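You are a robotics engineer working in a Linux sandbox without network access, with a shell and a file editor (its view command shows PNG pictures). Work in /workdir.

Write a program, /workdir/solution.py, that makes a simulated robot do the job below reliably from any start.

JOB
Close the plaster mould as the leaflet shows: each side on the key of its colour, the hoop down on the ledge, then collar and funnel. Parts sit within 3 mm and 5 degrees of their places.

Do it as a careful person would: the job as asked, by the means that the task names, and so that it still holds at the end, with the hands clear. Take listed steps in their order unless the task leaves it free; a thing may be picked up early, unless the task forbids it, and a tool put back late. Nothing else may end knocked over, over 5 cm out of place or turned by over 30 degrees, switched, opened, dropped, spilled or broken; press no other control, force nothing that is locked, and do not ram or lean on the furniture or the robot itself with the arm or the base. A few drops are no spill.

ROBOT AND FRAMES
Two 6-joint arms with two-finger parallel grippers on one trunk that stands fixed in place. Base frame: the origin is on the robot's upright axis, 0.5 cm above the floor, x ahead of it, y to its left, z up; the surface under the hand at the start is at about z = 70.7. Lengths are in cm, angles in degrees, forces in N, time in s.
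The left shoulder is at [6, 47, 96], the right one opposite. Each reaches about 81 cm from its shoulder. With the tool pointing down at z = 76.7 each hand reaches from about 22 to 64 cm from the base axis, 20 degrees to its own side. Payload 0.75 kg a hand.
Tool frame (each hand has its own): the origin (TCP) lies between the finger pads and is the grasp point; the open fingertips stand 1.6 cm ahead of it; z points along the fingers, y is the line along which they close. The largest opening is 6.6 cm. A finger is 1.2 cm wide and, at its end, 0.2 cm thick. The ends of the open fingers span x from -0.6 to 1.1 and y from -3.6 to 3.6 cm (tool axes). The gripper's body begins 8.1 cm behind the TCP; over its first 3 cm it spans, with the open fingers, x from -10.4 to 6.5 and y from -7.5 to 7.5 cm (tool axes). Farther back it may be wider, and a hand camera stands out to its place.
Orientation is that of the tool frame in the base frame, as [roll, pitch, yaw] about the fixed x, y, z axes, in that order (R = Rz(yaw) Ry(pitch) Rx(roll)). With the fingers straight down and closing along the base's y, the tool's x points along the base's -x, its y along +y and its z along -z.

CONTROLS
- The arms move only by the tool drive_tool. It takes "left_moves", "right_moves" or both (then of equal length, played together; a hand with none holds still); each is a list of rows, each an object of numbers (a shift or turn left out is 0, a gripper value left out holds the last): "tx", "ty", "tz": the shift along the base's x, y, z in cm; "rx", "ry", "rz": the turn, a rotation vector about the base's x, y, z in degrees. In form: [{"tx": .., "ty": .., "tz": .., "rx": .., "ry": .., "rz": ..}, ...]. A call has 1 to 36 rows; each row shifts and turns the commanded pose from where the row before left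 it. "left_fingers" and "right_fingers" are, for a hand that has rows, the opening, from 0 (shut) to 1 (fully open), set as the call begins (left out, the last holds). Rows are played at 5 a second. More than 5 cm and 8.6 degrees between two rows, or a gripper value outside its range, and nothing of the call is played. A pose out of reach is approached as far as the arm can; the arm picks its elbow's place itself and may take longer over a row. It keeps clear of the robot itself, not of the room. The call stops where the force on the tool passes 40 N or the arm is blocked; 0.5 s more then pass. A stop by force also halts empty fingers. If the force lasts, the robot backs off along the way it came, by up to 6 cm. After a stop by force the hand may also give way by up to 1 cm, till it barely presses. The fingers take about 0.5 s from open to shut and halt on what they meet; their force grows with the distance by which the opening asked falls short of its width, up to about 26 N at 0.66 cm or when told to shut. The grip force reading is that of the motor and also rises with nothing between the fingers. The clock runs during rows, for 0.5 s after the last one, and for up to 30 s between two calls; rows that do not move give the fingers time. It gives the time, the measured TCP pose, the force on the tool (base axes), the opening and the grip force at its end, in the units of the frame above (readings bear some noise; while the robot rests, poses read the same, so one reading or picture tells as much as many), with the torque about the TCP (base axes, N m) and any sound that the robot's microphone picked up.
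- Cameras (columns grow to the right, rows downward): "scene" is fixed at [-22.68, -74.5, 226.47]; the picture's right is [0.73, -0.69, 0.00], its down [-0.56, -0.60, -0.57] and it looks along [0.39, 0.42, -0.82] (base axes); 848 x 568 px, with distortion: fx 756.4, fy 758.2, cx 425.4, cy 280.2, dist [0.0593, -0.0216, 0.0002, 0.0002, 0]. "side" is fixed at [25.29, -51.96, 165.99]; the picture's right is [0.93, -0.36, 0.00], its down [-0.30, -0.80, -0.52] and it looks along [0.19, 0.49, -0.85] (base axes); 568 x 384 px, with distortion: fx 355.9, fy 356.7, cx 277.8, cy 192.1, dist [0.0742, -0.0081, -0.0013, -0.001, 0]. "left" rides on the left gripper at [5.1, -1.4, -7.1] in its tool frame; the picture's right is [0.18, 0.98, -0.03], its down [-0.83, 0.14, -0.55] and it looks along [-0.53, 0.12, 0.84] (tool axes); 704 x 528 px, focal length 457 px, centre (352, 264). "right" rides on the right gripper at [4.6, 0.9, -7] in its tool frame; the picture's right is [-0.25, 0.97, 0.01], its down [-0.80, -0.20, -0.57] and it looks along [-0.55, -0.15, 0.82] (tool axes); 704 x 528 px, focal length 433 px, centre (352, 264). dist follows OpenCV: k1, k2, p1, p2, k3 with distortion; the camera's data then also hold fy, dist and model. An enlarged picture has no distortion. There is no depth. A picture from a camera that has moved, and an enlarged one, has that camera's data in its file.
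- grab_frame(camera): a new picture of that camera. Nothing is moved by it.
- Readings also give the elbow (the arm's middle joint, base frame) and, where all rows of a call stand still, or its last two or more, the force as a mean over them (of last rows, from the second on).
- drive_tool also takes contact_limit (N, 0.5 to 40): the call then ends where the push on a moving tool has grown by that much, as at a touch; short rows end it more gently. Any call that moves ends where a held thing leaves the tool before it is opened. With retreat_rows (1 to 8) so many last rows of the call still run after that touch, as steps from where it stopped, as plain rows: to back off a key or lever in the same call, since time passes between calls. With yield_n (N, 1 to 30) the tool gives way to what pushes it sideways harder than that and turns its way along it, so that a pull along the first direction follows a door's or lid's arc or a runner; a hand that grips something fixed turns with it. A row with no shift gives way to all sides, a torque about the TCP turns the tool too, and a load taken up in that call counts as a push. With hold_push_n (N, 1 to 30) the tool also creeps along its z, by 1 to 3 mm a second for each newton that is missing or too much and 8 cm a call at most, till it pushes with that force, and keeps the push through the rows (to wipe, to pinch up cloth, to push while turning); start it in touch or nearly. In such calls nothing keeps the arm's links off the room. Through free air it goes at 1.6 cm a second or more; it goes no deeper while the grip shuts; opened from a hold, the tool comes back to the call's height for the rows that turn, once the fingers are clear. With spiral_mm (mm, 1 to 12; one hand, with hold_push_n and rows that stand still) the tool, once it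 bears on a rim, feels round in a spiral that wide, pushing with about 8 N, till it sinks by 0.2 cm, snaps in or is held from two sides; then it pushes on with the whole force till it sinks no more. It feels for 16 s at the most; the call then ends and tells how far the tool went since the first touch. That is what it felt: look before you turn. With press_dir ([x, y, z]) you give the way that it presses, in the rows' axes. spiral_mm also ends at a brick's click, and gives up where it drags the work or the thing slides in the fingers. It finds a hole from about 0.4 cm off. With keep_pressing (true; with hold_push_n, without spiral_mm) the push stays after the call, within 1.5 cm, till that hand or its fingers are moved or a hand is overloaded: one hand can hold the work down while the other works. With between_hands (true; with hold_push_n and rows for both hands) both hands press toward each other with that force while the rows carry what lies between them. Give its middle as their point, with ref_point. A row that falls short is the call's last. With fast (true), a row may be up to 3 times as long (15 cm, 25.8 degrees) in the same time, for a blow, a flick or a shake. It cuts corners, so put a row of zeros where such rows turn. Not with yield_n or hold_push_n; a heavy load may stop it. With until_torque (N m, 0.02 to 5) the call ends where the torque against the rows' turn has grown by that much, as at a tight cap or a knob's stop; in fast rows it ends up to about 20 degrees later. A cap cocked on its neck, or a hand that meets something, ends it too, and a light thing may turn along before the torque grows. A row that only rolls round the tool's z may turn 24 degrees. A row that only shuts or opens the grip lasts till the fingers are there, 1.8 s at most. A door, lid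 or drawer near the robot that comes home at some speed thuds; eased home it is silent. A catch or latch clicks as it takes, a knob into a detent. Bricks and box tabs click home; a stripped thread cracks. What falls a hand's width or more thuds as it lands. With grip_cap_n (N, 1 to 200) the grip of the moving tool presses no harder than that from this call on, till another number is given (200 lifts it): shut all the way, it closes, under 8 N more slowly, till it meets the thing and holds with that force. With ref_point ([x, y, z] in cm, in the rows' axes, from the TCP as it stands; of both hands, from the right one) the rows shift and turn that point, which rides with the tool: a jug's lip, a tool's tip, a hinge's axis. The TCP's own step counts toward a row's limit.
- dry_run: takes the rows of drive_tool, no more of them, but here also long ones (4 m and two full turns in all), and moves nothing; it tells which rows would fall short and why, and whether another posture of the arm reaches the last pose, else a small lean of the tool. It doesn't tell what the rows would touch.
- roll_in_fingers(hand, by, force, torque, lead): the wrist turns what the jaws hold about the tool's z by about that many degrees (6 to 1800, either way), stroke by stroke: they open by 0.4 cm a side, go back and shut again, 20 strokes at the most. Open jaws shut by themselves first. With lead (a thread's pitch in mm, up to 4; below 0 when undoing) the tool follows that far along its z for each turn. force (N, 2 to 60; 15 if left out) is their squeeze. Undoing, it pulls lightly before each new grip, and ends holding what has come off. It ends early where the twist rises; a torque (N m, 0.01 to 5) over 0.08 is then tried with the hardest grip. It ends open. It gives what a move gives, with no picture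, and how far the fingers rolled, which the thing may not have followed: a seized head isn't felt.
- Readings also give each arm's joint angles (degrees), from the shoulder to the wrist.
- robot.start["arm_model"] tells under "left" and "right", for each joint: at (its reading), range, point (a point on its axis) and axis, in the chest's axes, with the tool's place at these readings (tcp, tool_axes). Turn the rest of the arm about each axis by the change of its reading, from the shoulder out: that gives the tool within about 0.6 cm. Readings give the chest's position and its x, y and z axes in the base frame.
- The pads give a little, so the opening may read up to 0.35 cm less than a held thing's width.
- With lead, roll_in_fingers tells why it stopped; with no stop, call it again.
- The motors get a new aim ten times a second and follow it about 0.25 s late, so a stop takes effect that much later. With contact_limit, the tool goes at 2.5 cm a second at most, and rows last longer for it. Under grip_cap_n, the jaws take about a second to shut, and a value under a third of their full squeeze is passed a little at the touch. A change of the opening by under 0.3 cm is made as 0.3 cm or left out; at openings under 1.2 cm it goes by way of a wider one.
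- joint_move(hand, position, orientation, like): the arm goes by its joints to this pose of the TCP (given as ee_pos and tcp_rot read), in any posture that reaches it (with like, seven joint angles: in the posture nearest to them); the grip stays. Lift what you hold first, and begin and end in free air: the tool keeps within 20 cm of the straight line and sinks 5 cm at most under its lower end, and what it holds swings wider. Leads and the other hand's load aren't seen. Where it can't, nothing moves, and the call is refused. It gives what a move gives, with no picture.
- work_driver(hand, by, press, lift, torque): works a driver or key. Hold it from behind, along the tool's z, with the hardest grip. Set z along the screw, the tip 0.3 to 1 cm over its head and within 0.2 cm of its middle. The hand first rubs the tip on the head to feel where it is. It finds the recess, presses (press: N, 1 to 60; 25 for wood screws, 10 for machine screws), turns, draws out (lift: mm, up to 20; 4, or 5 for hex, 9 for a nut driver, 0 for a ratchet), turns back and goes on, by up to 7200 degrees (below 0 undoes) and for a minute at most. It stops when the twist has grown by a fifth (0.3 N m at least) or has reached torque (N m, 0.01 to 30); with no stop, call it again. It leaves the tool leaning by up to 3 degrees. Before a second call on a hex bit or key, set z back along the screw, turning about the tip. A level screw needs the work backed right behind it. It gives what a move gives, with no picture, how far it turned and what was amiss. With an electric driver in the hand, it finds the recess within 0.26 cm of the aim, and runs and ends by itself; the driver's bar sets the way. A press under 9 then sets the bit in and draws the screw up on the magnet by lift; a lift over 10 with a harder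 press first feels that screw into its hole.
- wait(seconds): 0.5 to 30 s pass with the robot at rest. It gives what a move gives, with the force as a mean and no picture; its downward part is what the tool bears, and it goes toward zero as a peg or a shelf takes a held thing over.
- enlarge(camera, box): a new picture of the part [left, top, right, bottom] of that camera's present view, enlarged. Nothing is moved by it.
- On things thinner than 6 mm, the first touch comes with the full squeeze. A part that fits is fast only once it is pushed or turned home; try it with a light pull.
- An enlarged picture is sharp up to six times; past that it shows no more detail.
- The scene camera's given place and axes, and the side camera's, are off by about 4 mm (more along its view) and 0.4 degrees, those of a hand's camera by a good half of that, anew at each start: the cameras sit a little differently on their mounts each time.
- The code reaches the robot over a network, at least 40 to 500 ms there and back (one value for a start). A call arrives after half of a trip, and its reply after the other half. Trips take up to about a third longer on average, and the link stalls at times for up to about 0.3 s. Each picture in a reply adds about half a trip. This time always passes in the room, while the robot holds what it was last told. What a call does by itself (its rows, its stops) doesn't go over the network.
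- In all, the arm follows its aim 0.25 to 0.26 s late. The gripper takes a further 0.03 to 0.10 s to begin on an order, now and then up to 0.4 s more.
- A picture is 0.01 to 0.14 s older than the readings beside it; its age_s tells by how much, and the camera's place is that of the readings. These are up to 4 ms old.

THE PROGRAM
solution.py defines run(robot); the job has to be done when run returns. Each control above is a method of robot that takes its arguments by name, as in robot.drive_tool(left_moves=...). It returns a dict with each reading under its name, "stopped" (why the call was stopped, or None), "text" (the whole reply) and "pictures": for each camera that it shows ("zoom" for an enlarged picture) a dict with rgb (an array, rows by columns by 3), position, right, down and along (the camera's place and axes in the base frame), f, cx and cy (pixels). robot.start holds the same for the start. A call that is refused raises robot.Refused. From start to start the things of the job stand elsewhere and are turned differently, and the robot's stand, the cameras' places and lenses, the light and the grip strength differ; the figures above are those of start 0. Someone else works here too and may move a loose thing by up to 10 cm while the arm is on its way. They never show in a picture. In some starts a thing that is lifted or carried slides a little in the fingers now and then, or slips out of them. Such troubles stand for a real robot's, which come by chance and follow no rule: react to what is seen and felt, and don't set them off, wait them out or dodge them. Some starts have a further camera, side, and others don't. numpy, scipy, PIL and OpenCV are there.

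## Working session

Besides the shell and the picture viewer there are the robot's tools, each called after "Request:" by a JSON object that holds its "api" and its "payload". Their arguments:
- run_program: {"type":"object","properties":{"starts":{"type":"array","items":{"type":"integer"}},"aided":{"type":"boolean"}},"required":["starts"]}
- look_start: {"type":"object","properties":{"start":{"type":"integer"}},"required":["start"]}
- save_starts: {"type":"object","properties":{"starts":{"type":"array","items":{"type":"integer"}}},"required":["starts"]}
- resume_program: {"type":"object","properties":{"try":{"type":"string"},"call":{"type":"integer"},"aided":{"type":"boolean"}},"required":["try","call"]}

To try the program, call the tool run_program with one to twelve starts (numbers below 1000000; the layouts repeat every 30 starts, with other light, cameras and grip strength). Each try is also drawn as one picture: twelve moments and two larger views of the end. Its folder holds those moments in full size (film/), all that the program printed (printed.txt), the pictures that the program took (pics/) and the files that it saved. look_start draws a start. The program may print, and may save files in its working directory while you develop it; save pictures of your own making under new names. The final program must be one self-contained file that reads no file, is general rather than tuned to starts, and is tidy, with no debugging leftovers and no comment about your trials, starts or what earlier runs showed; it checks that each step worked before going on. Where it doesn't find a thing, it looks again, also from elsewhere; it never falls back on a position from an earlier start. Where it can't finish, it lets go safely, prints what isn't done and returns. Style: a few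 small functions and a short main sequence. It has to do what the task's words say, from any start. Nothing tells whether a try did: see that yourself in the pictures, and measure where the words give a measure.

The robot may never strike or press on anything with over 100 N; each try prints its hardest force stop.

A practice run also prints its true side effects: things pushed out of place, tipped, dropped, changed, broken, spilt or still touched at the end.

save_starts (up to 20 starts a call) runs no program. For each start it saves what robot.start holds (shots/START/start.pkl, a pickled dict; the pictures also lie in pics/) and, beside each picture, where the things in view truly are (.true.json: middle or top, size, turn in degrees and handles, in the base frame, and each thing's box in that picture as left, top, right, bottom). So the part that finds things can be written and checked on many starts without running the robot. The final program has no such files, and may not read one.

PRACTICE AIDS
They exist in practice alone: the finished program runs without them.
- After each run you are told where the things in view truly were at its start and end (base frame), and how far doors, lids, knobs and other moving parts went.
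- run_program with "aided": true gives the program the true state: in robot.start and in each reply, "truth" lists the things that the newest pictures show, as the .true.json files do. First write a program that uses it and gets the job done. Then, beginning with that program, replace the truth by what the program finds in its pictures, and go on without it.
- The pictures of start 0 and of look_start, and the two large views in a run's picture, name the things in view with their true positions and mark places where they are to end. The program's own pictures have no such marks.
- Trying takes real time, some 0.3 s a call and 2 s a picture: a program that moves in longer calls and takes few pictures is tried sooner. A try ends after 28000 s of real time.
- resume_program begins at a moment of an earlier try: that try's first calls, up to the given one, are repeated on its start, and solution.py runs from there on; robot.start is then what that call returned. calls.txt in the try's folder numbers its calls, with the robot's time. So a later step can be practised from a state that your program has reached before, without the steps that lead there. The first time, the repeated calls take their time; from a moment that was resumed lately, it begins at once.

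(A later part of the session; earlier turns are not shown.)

```bash
cd /workdir && cat > /tmp/chk.py <<'E'
import numpy as np
ends={
421:([57.7,-8.7,79.1,-43],[57.5,-2.5,79.1,46],[51.3,-2.6,79.1,136],[51.5,-8.8,79.1,-133],[54.4,-5.8,79.3,-179],[54.4,-5.6,84.2],[54.5,-5.6,87.1],[54.5,-5.7,73.8,-89]),
423:([61.7,2.7,79.9,-48],[62.0,8.8,79.9,43],[55.7,9.1,79.9,133],[55.4,2.9,79.9,-138],[58.7,5.8,80.0,178],[58.6,5.8,84.9],[58.5,5.9,87.8],[58.6,5.8,74.6,-92]),
425:([57.3,-2.1,78.4,-38],[56.6,4.1,78.4,50],[50.5,3.5,78.4,141],[51.2,-2.8,78.4,-129],[53.9,0.6,78.5,6],[53.9,0.7,83.3],[53.8,0.7,86.2],[53.9,0.7,73.2,-83]),
426:([58.5,-1.9,78.6,-49],[59.0,4.0,78.6,42],[53.0,4.3,78.6,132],[52.6,-1.5,78.6,-139],[55.7,1.2,78.7,175],[55.8,1.2,83.4],[55.8,1.2,86.1],[55.8,1.3,73.6,-94]),
428:([57.3,-9.9,79.1,-48],[57.7,-3.8,79.1,41],[51.8,-3.5,79.1,131],[51.3,-9.5,79.1,-138],[54.6,-6.7,79.2,-3],[54.5,-6.6,83.9],[54.6,-6.7,86.8],[54.6,-6.7,74.0,-94]),
429:([54.9,-0.4,78.5,-39],[54.3,5.7,78.5,51],[48.3,5.1,78.5,141],[48.8,-1.0,78.5,-129],[51.6,2.4,78.6,5],[51.5,2.5,83.4],[51.6,2.6,86.3],[51.5,2.4,73.3,-84]),
430:([50.0,0.4,79.4,-40],[49.5,6.5,79.4,50],[43.4,6.0,79.4,140],[43.9,-0.2,79.4,-130],[46.7,3.1,79.6,-175],[46.6,3.3,84.4],[46.7,3.3,87.3],[46.6,3.2,74.2,-85]),
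432:([57.6,8.1,78.1,-39],[57.0,13.8,78.1,52],[51.2,13.2,78.1,141],[51.8,7.4,78.1,-129],[54.4,10.5,78.2,5],[54.5,10.7,82.7],[54.4,10.7,85.4],[54.4,10.7,73.2,-84])}
for s,e in ends.items():
    f=np.array(e[7]); out=[]
    r=[np.hypot(*(np.array(p[:2])-f[:2])) for p in e[:4]]
    ya=[(p[3]-f[3]-45-90*i+180)%360-180 for i,p in enumerate(e[:4])]
    print(s,'side r',np.round(r,2),'yaw err',ya,'dz',[round(p[2]-f[2],1) for p in e[:4]],'| hoop',round(np.hypot(*(np.array(e[4][:2])-f[:2])),2),round(e[4][2]-e[0][2],1),(e[4][3]-f[3]+45)%90-45,'| collar',round(np.hypot(*(np.array(e[5][:2])-f[:2])),2),round(e[5][2]-e[4][2],1),'| funnel',round(np.hypot(*(np.array(e[6][:2])-f[:2])),2),round(e[6][2]-e[5][2],1))
E
python3 /tmp/chk.py; ls runs/032_start425; cat runs/032_start425/printed.txt; grep -n -i "thud\|left the tool\|sound" runs/032_start4*/calls.txt | head -20; head -5 runs/032_start425/calls.txt
```

```text
421 side r [4.39 4.39 4.46 4.31] yaw err [np.float64(1.0), np.float64(0.0), np.float64(0.0), np.float64(1.0)] dz [np.float64(5.3), np.float64(5.3), np.float64(5.3), np.float64(5.3)] | hoop 0.14 0.2 0.0 | collar 0.14 4.9 | funnel 0.1 2.9
423 side r [4.38 4.53 4.39 4.32] yaw err [np.float64(-1.0), np.float64(0.0), np.float64(0.0), np.float64(-1.0)] dz [np.float64(5.3), np.float64(5.3), np.float64(5.3), np.float64(5.3)] | hoop 0.1 0.1 0.0 | collar 0.0 4.9 | funnel 0.14 2.9
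425 side r [4.4  4.34 4.4  4.42] yaw err [np.float64(0.0), np.float64(-2.0), np.float64(-1.0), np.float64(-1.0)] dz [np.float64(5.2), np.float64(5.2), np.float64(5.2), np.float64(5.2)] | hoop 0.1 0.1 -1.0 | collar 0.0 4.8 | funnel 0.1 2.9
426 side r [4.19 4.19 4.1  4.25] yaw err [np.float64(0.0), np.float64(1.0), np.float64(1.0), np.float64(0.0)] dz [np.float64(5.0), np.float64(5.0), np.float64(5.0), np.float64(5.0)] | hoop 0.14 0.1 -1.0 | collar 0.1 4.7 | funnel 0.1 2.7
428 side r [4.19 4.24 4.25 4.33] yaw err [np.float64(1.0), np.float64(0.0), np.float64(0.0), np.float64(1.0)] dz [np.float64(5.1), np.float64(5.1), np.float64(5.1), np.float64(5.1)] | hoop 0.0 0.1 1.0 | collar 0.14 4.7 | funnel 0.0 2.9
429 side r [4.4  4.33 4.19 4.34] yaw err [np.float64(0.0), np.float64(0.0), np.float64(0.0), np.float64(0.0)] dz [np.float64(5.2), np.float64(5.2), np.float64(5.2), np.float64(5.2)] | hoop 0.1 0.1 -1.0 | collar 0.1 4.8 | funnel 0.22 2.9
430 side r [4.4  4.39 4.25 4.34] yaw err [np.float64(0.0), np.float64(0.0), np.float64(0.0), np.float64(0.0)] dz [np.float64(5.2), np.float64(5.2), np.float64(5.2), np.float64(5.2)] | hoop 0.14 0.2 0.0 | collar 0.1 4.8 | funnel 0.14 2.9
432 side r [4.12 4.05 4.06 4.2 ] yaw err [np.float64(0.0), np.float64(1.0), np.float64(0.0), np.float64(0.0)] dz [np.float64(4.9), np.float64(4.9), np.float64(4.9), np.float64(4.9)] | hoop 0.2 0.1 -1.0 | collar 0.1 4.5 | funnel 0.0 2.7
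calls.txt
film
film.png
pics
printed.txt
solution.py
Setback: the fingers didn't close on the hoop part
Setback: the hoop part has moved
The mould is closed.
1 2.9 s joint_move
2 5.3 s joint_move
3 5.7 s enlarge
4 6.5 s enlarge
5 7.0 s enlarge
```

View /workdir/runs/032_start425/film.png

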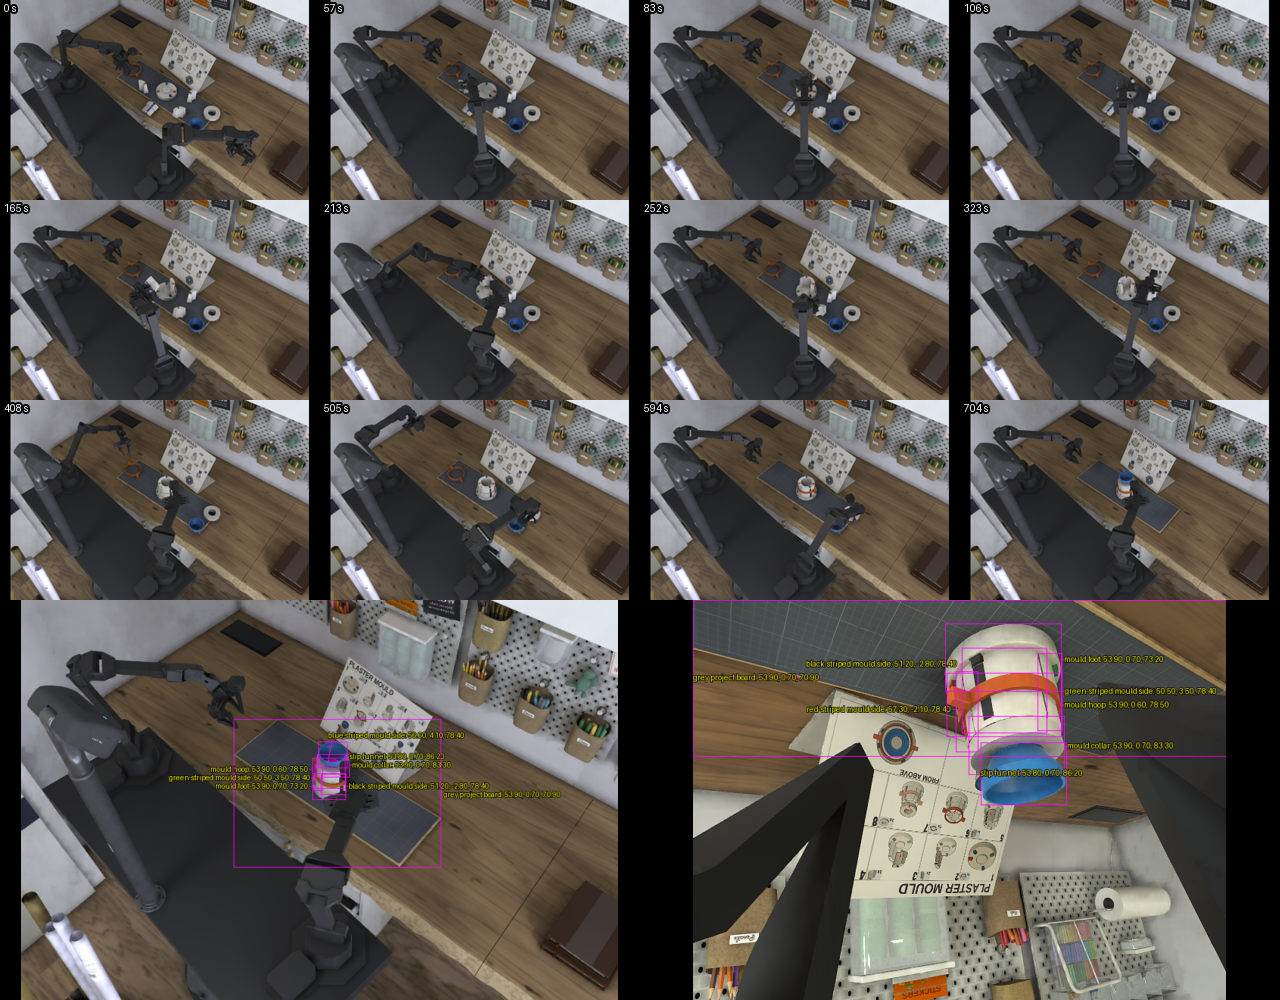

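View /workdir/runs/032_start429/film.png

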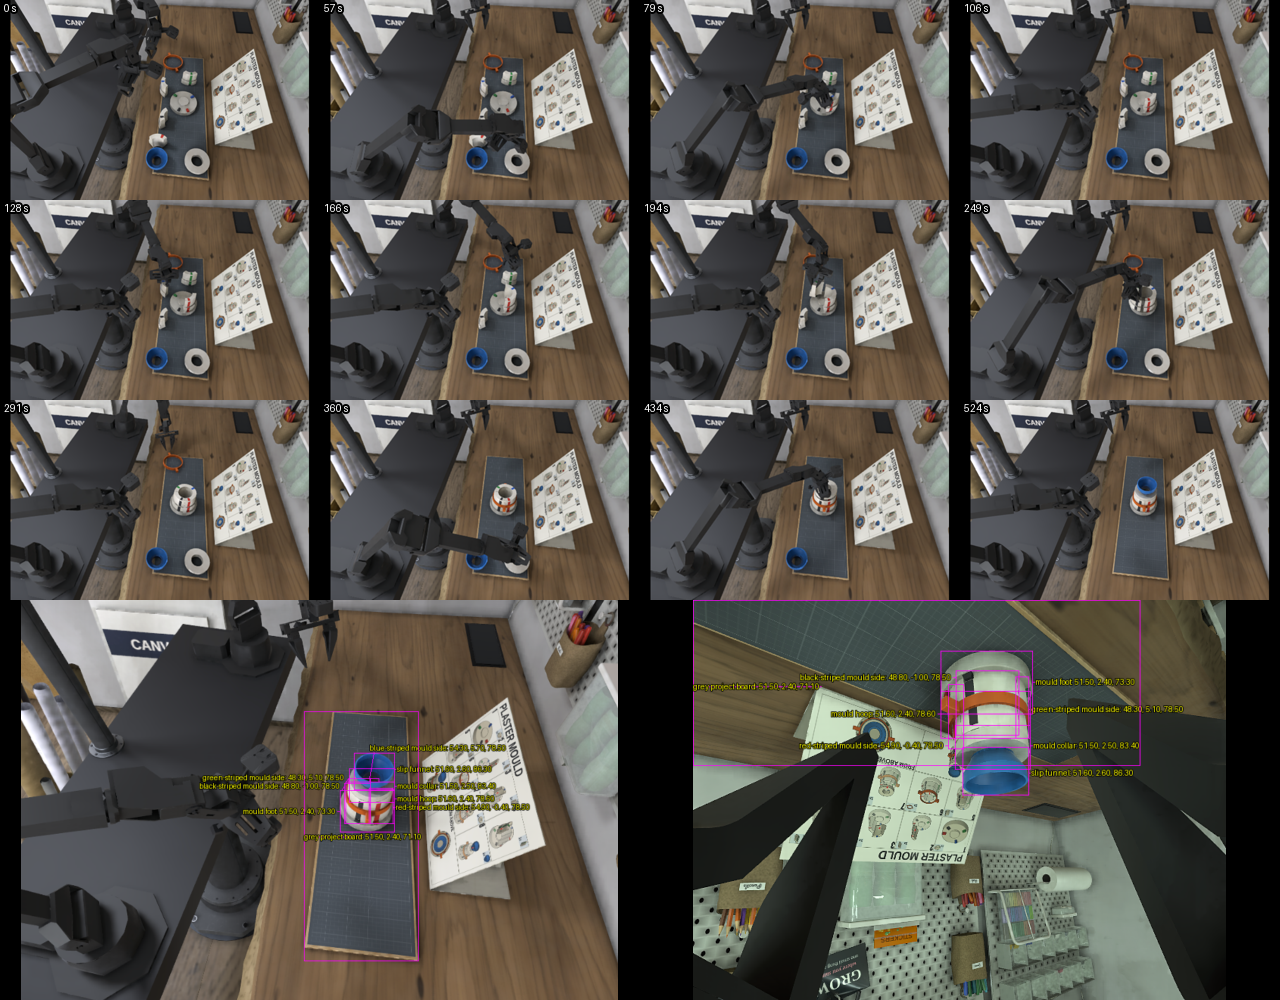

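```bash
cd /workdir && awk '$2>340 && $2<440' runs/032_start429/calls.txt | cut -c1-170 | tr '\n' ';' | fold -w 220; echo; echo ----; awk '$2>400 && $2<560' runs/032_start425/calls.txt | cut -c1-170 | tr '\n' ';' | fold -w 220; echo; ls runs/032_start425/pics | wc -l; ls runs/032_start425/pics | grep png | tail -130 | tr '\n' ' '; grep -n "stopped" runs/032_start4*/calls.txt | cut -c1-200 | head -40
```

```text
189 340.4 s drive_tool;190 342.1 s drive_tool;191 342.7 s enlarge;192 343.3 s enlarge;193 346.1 s drive_tool;194 346.6 s enlarge;195 347.2 s enlarge;196 347.8 s enlarge;197 350.6 s drive_tool;198 352.1 s drive_tool;199 3
54.0 s drive_tool;200 356.5 s drive_tool;201 358.9 s drive_tool;202 359.2 s enlarge;203 359.9 s enlarge;204 360.5 s enlarge;205 363.5 s drive_tool;206 365.9 s drive_tool;207 368.8 s drive_tool;208 371.1 s drive_tool;209 
373.9 s drive_tool;210 375.4 s drive_tool;211 376.6 s joint_move;212 379.3 s drive_tool;213 380.9 s drive_tool;214 382.1 s joint_move;215 382.4 s enlarge;216 383.0 s enlarge;217 383.6 s enlarge;218 384.2 s enlarge;219 38
7.5 s drive_tool;220 389.1 s drive_tool;221 390.2 s joint_move;222 392.6 s drive_tool;223 394.1 s drive_tool;224 395.2 s joint_move;225 395.6 s enlarge;226 396.2 s enlarge;227 396.9 s enlarge;228 397.5 s enlarge;229 407.
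8 s drive_tool;230 412.3 s drive_tool;231 414.1 s drive_tool;232 414.5 s enlarge;233 415.2 s enlarge;234 415.8 s enlarge;235 418.8 s drive_tool;236 419.2 s enlarge;237 419.9 s enlarge;238 420.5 s enlarge;239 423.1 s driv
e_tool;240 424.8 s drive_tool;241 427.0 s drive_tool;242 427.4 s enlarge;243 428.0 s enlarge;244 434.2 s drive_tool;245 434.8 s enlarge;246 435.4 s enlarge;247 438.0 s drive_tool;248 439.9 s drive_tool;
----
212 401.2 s drive_tool;213 401.6 s enlarge;214 402.1 s enlarge;215 402.7 s enlarge;216 407.8 s drive_tool;217 409.2 s drive_tool;218 409.6 s enlarge;219 410.2 s enlarge;220 410.8 s enlarge;221 413.8 s drive_tool;222 415.
2 s drive_tool;223 415.6 s enlarge;224 416.2 s enlarge;225 416.8 s enlarge;226 419.6 s drive_tool;227 421.2 s drive_tool;228 422.9 s drive_tool;229 425.4 s drive_tool;230 428.4 s drive_tool;231 430.3 s drive_tool;232 433
.0 s drive_tool;233 434.4 s drive_tool;234 435.6 s joint_move;235 438.2 s drive_tool;236 439.7 s drive_tool;237 440.8 s joint_move;238 441.2 s enlarge;239 441.7 s enlarge;240 442.3 s enlarge;241 442.9 s enlarge;242 446.0
 s drive_tool;243 447.5 s drive_tool;244 448.6 s joint_move;245 450.9 s drive_tool;246 452.4 s drive_tool;247 453.5 s joint_move;248 453.8 s enlarge;249 454.4 s enlarge;250 455.0 s enlarge;251 455.5 s enlarge;252 463.5 s
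 drive_tool;253 469.6 s drive_tool;254 471.2 s drive_tool;255 471.6 s enlarge;256 472.2 s enlarge;257 472.8 s enlarge;258 475.5 s drive_tool;259 477.8 s drive_tool;260 482.7 s drive_tool;261 484.3 s drive_tool;262 487.0 
s drive_tool;263 488.4 s drive_tool;264 489.6 s joint_move;265 492.3 s drive_tool;266 493.7 s drive_tool;267 494.8 s joint_move;268 495.2 s enlarge;269 495.7 s enlarge;270 496.3 s enlarge;271 496.9 s enlarge;272 500.1 s 
drive_tool;273 501.6 s drive_tool;274 502.7 s joint_move;275 505.0 s drive_tool;276 506.5 s drive_tool;277 507.6 s joint_move;278 507.9 s enlarge;279 508.5 s enlarge;280 509.1 s enlarge;281 509.6 s enlarge;282 517.5 s dr
ive_tool;283 523.4 s drive_tool;284 525.1 s drive_tool;285 525.5 s enlarge;286 526.0 s enlarge;287 526.6 s enlarge;288 529.5 s drive_tool;289 529.8 s enlarge;290 530.4 s enlarge;291 531.0 s enlarge;292 533.6 s drive_tool
;293 535.2 s drive_tool;294 537.3 s drive_tool;295 537.7 s enlarge;296 538.2 s enlarge;297 538.8 s enlarge;298 547.1 s drive_tool;299 547.6 s enlarge;300 548.1 s enlarge;301 548.7 s enlarge;302 551.9 s drive_tool;303 553
.7 s drive_tool;304 554.2 s enlarge;305 554.8 s enlarge;306 555.4 s enlarge;307 558.1 s drive_tool;308 559.6 s drive_tool;
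438
179_zoom.png 180_zoom.png 181_zoom.png 187_zoom.png 188_zoom.png 189_zoom.png 191_zoom.png 192_zoom.png 193_zoom.png 196_zoom.png 197_zoom.png 198_zoom.png 206_zoom.png 207_zoom.png 208_zoom.png 210_zoom.png 211_zoom.png 212_zoom.png 219_zoom.png 220_zoom.png 221_zoom.png 223_zoom.png 224_zoom.png 230_zoom.png 231_zoom.png 232_zoom.png 234_zoom.png 235_zoom.png 236_zoom.png 238_zoom.png 239_zoom.png 242_zoom.png 243_zoom.png 244_zoom.png 248_zoom.png 249_zoom.png 250_zoom.png 253_zoom.png 254_zoom.png 255_zoom.png 269_zoom.png 270_zoom.png 271_zoom.png 272_zoom.png 280_zoom.png 281_zoom.png 282_zoom.png 283_zoom.png 287_zoom.png 288_zoom.png 289_zoom.png 301_zoom.png 302_zoom.png 303_zoom.png 304_zoom.png 312_zoom.png 313_zoom.png 314_zoom.png 315_zoom.png 319_zoom.png 320_zoom.png 321_zoom.png 323_zoom.png 324_zoom.png 325_zoom.png 330_zoom.png 331_zoom.png 332_zoom.png 334_zoom.png 335_zoom.png 336_zoom.png 339_zoom.png 340_zoom.png 341_zoom.png 347_zoom.png 348_zoom.png 349_zoom.png 351_zoom.png 352_zoom.png 353_zoom.png 356_zoom.png 357_zoom.png 358_zoom.png 363_zoom.png 364_zoom.png 365_zoom.png 368_zoom.png 369_zoom.png 370_zoom.png 375_zoom.png 376_zoom.png 377_zoom.png 379_zoom.png 380_zoom.png 381_zoom.png 386_zoom.png 387_zoom.png 388_zoom.png 391_zoom.png 392_zoom.png 393_zoom.png 395_zoom.png 396_zoom.png 397_zoom.png 400_zoom.png 401_zoom.png 402_zoom.png 405_zoom.png 406_zoom.png 407_zoom.png 409_zoom.png 410_zoom.png 411_zoom.png 417_zoom.png 418_zoom.png 420_zoom.png 421_zoom.png 422_zoom.png 427_zoom.png 428_zoom.png 429_zoom.png 431_zoom.png 432_zoom.png 433_zoom.png 436_zoom.png 437_zoom.png 439_zoom.png 442_zoom.png 443_zoom.png 444_zoom.png 
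```

```bash
cd /workdir && md5sum solution.py runs/032_start432/solution.py runs/031_start345/solution.py && grep -n -i "truth\|open(\|pickle\|imwrite\|imread\|np.load\|start [0-9]\|debug\|TODO" solution.py; grep -n "^import\|^from" solution.py; tail -60 solution.py; cat runs/031_*/printed.txt
```

```text
59f1abe2d82e04823340f0b9232e1808  solution.py
59f1abe2d82e04823340f0b9232e1808  runs/032_start432/solution.py
59f1abe2d82e04823340f0b9232e1808  runs/031_start345/solution.py
7:import itertools
8:from collections import namedtuple
9:from functools import lru_cache
11:import cv2
12:import numpy as np
13:from numpy.linalg import inv, norm
14:from scipy.spatial import ConvexHull, KDTree
15:from scipy.spatial.transform import Rotation
def free_hands(rig):
    """Put down what the hands still hold, and draw them back."""
    world = rig.world
    for hand in sorted(HANDS, key=lambda hand: bool(world.held_by(hand))):
        name = world.held_by(hand)
        if name:
            lift(rig, hand)
            try:
                look(rig, name, hand, spread(0.6, 10))
            except Setback:
                if world.postures[hand].gap < 0.1:
                    world.forget(name)
        if world.held_by(hand):
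            set_down(rig, name, nearest_rest(world, name))
        elif world.postures[hand].gap < FULL_GAP - 1:
            let_go(rig, hand)


def next_part(world):
    """The first part that isn't in its seat and can still be got at."""
    return next((name for name in ORDER[len(covered(world)):] if not seated(world, name)), None)


def close_mould(rig):
    """Find the parts, fit those that aren't in place, and look at the result with the hands clear."""
    survey(rig)
    for _ in range(len(ORDER) + 3):
        if next_part(rig.world):
            fit_part(rig, next_part(rig.world))
    for hand in HANDS:
        go_home(rig, hand)
    look(rig, "funnel", None, spread(0.2, 3), mould("funnel"))


def withdraw(rig):
    free_hands(rig)
    for hand in HANDS:
        go_home(rig, hand)


def attempt(rig, step):
    """Do a step; says whether it went through."""
    try:
        step(rig)
    except (Setback, rig.robot.Refused) as trouble:
        print("Setback:", trouble)
        rig.world.mishaps.append(rig.world.postures)
        return False
    return True


def run(robot):
    rig = Rig(robot)
    for _ in range(14):
        if attempt(rig, close_mould) and not next_part(rig.world):
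            break
        if not any(attempt(rig, withdraw) for _ in range(3)):
            break
    undone = [name for name in ORDER if not seated(rig.world, name, 0.33, 5)]
    print("Not seen in place: " + ", ".join(undone) if undone else "The mould is closed.")
Setback: the left arm didn't get there: stopped in row 6 (left hand): the held thing left the tool; the commanded pose is now the measured one
Setback: the right arm didn't get there: stopped in row 5 (right hand): the held thing left the tool; the commanded pose is now the measured one
Setback: the left arm didn't get there: stopped in row 5 (left hand): the held thing left the tool; the commanded pose is now the measured one
Setback: the right arm didn't get there: stopped in row 5 (right hand): the held thing left the tool; the commanded pose is now the measured one
The mould is closed.
The mould is closed.
Setback: the right arm didn't get there: stopped in row 7 (right hand): the held thing left the tool; the commanded pose is now the measured one
The mould is closed.
Setback: the right arm didn't get there: stopped in row 7 (right hand): the held thing left the tool; the commanded pose is now the measured one
Setback: the right arm didn't get there: stopped in row 6 (right hand): the held thing left the tool; the commanded pose is now the measured one
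The mould is closed.
The mould is closed.
Setback: the left arm didn't get there: stopped in row 5 (left hand): the held thing left the tool; the commanded pose is now the measured one
Setback: the left arm didn't get there: stopped in row 6 (left hand): the held thing left the tool; the commanded pose is now the measured one
The mould is closed.
The mould is closed.
The mould is closed.
```

```bash
cd /workdir && ls runs/032_start425/pics | grep -v json | awk -F_ '$1>=246 && $1<=326' | tr '\n' ' '; echo; ls runs/032_start429/pics | grep -v json | awk -F_ '$1>=205 && $1<=270' | tr '\n' ' '
cat > /tmp/m.py <<'E'
import cv2,numpy as np,glob,os
def sheet(run,lo,hi,out):
    fs=[f for f in sorted(glob.glob(f'runs/{run}/pics/*.png')) if lo<=int(os.path.basename(f)[:3])<=hi]
    t=[]
    for f in fs:
        im=cv2.imread(f); s=min(260/im.shape[1],220/im.shape[0]); im=cv2.resize(im,None,fx=s,fy=s,interpolation=cv2.INTER_AREA)
        c=np.zeros((220,260,3),np.uint8); c[:im.shape[0],:im.shape[1]]=im[:220,:260]
        cv2.putText(c,os.path.basename(f)[:3],(4,18),0,0.6,(0,255,255),2); t.append(c)
    while len(t)%6: t.append(np.zeros_like(t[0]))
    cv2.imwrite(out,np.vstack([np.hstack(t[i:i+6]) for i in range(0,len(t),6)]))
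sheet('032_start425',248,325,'v/e425.jpg'); sheet('032_start429',212,268,'v/e429.jpg')
E
python3 /tmp/m.py
```

```text
248_zoom.png 249_zoom.png 250_zoom.png 253_zoom.png 254_zoom.png 255_zoom.png 269_zoom.png 270_zoom.png 271_zoom.png 272_zoom.png 280_zoom.png 281_zoom.png 282_zoom.png 283_zoom.png 287_zoom.png 288_zoom.png 289_zoom.png 301_zoom.png 302_zoom.png 303_zoom.png 304_zoom.png 312_zoom.png 313_zoom.png 314_zoom.png 315_zoom.png 319_zoom.png 320_zoom.png 321_zoom.png 323_zoom.png 324_zoom.png 325_zoom.png 
205_zoom.png 206_zoom.png 208_zoom.png 209_zoom.png 210_zoom.png 214_zoom.png 215_zoom.png 216_zoom.png 222_zoom.png 223_zoom.png 225_zoom.png 226_zoom.png 227_zoom.png 233_zoom.png 234_zoom.png 235_zoom.png 248_zoom.png 249_zoom.png 250_zoom.png 251_zoom.png 258_zoom.png 259_zoom.png 260_zoom.png 261_zoom.png 266_zoom.png 267_zoom.png 268_zoom.png 270_zoom.png 
```

View /workdir/v/e425.jpg

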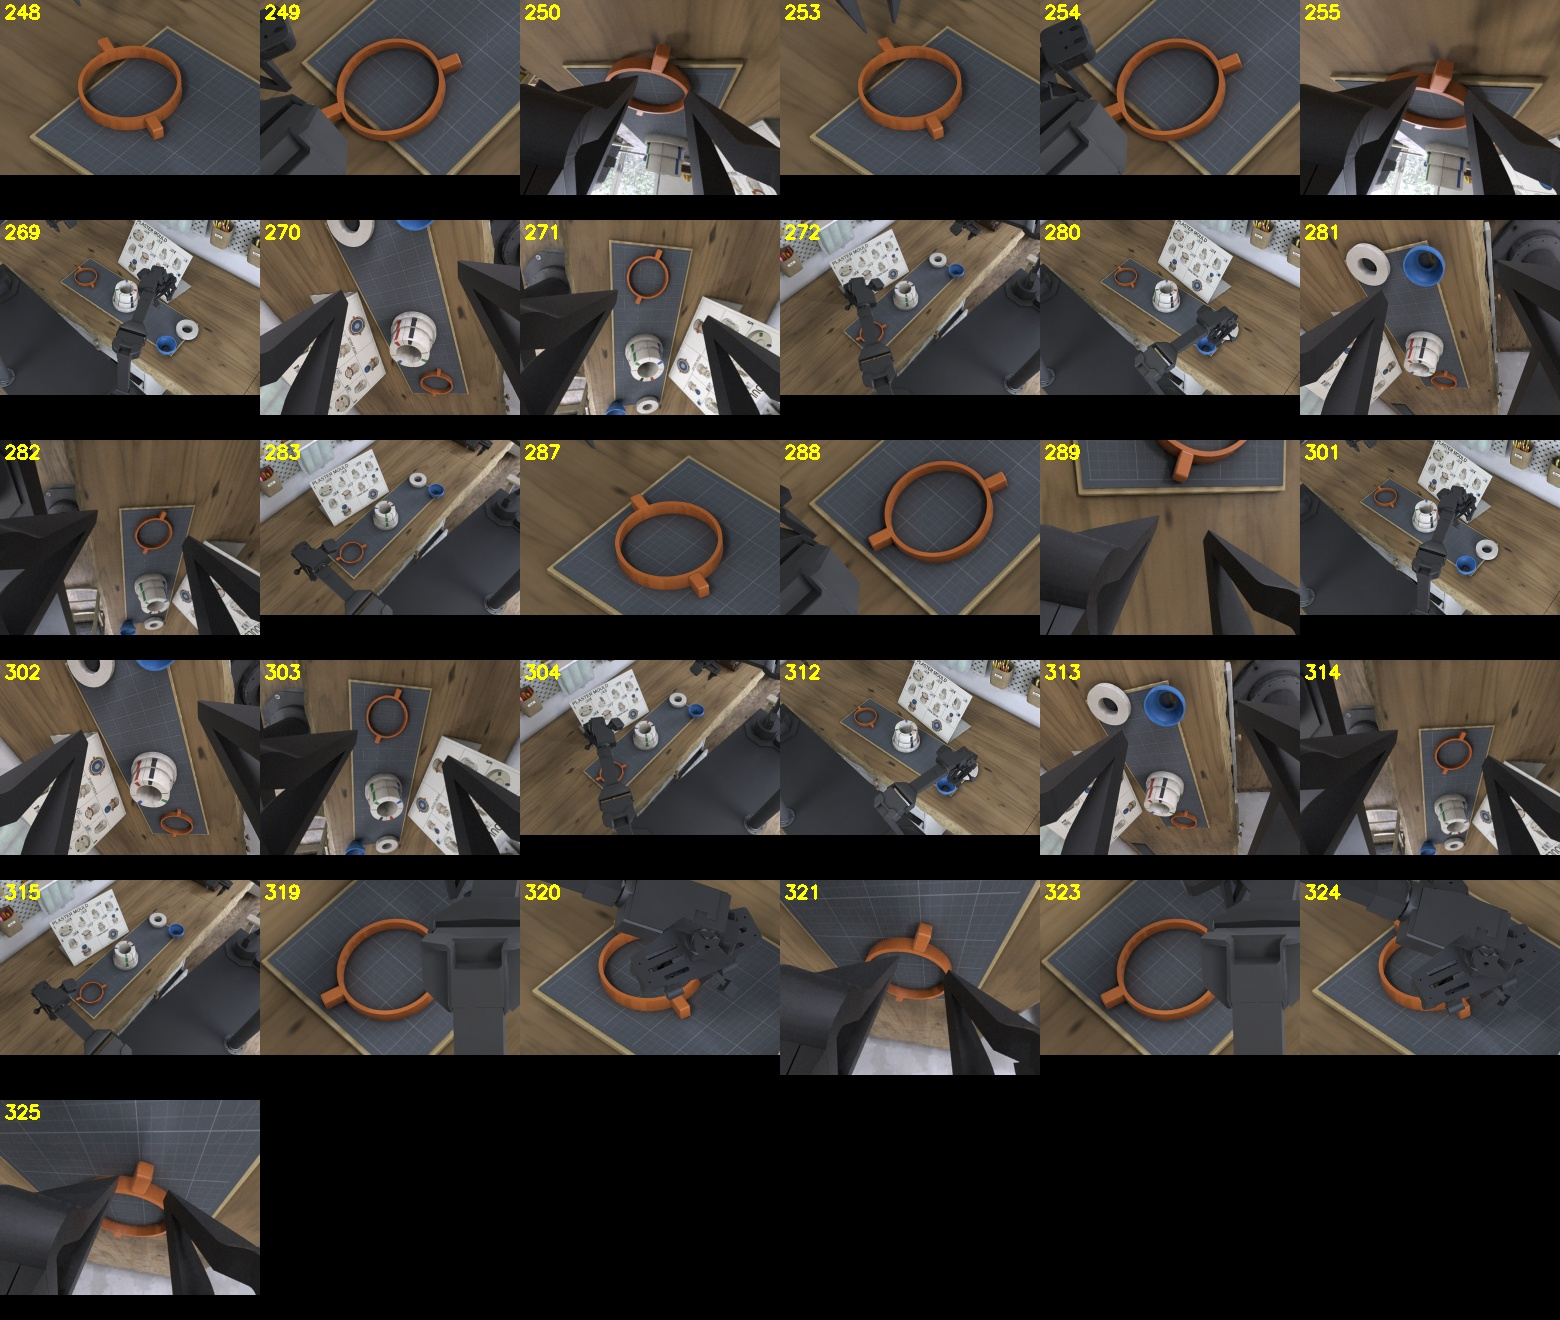

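View /workdir/v/e429.jpg

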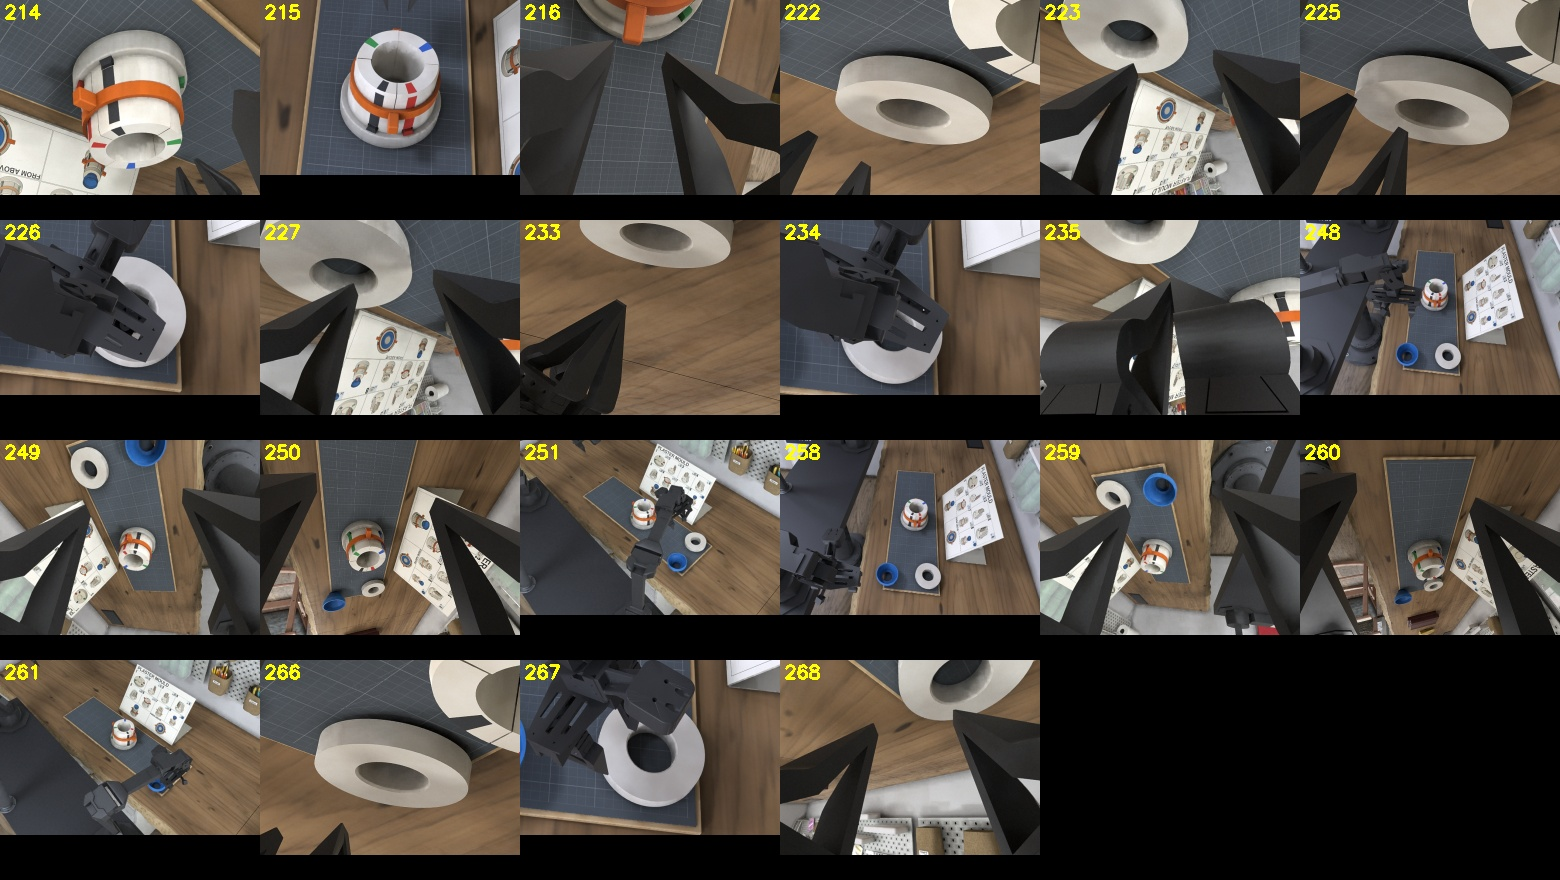

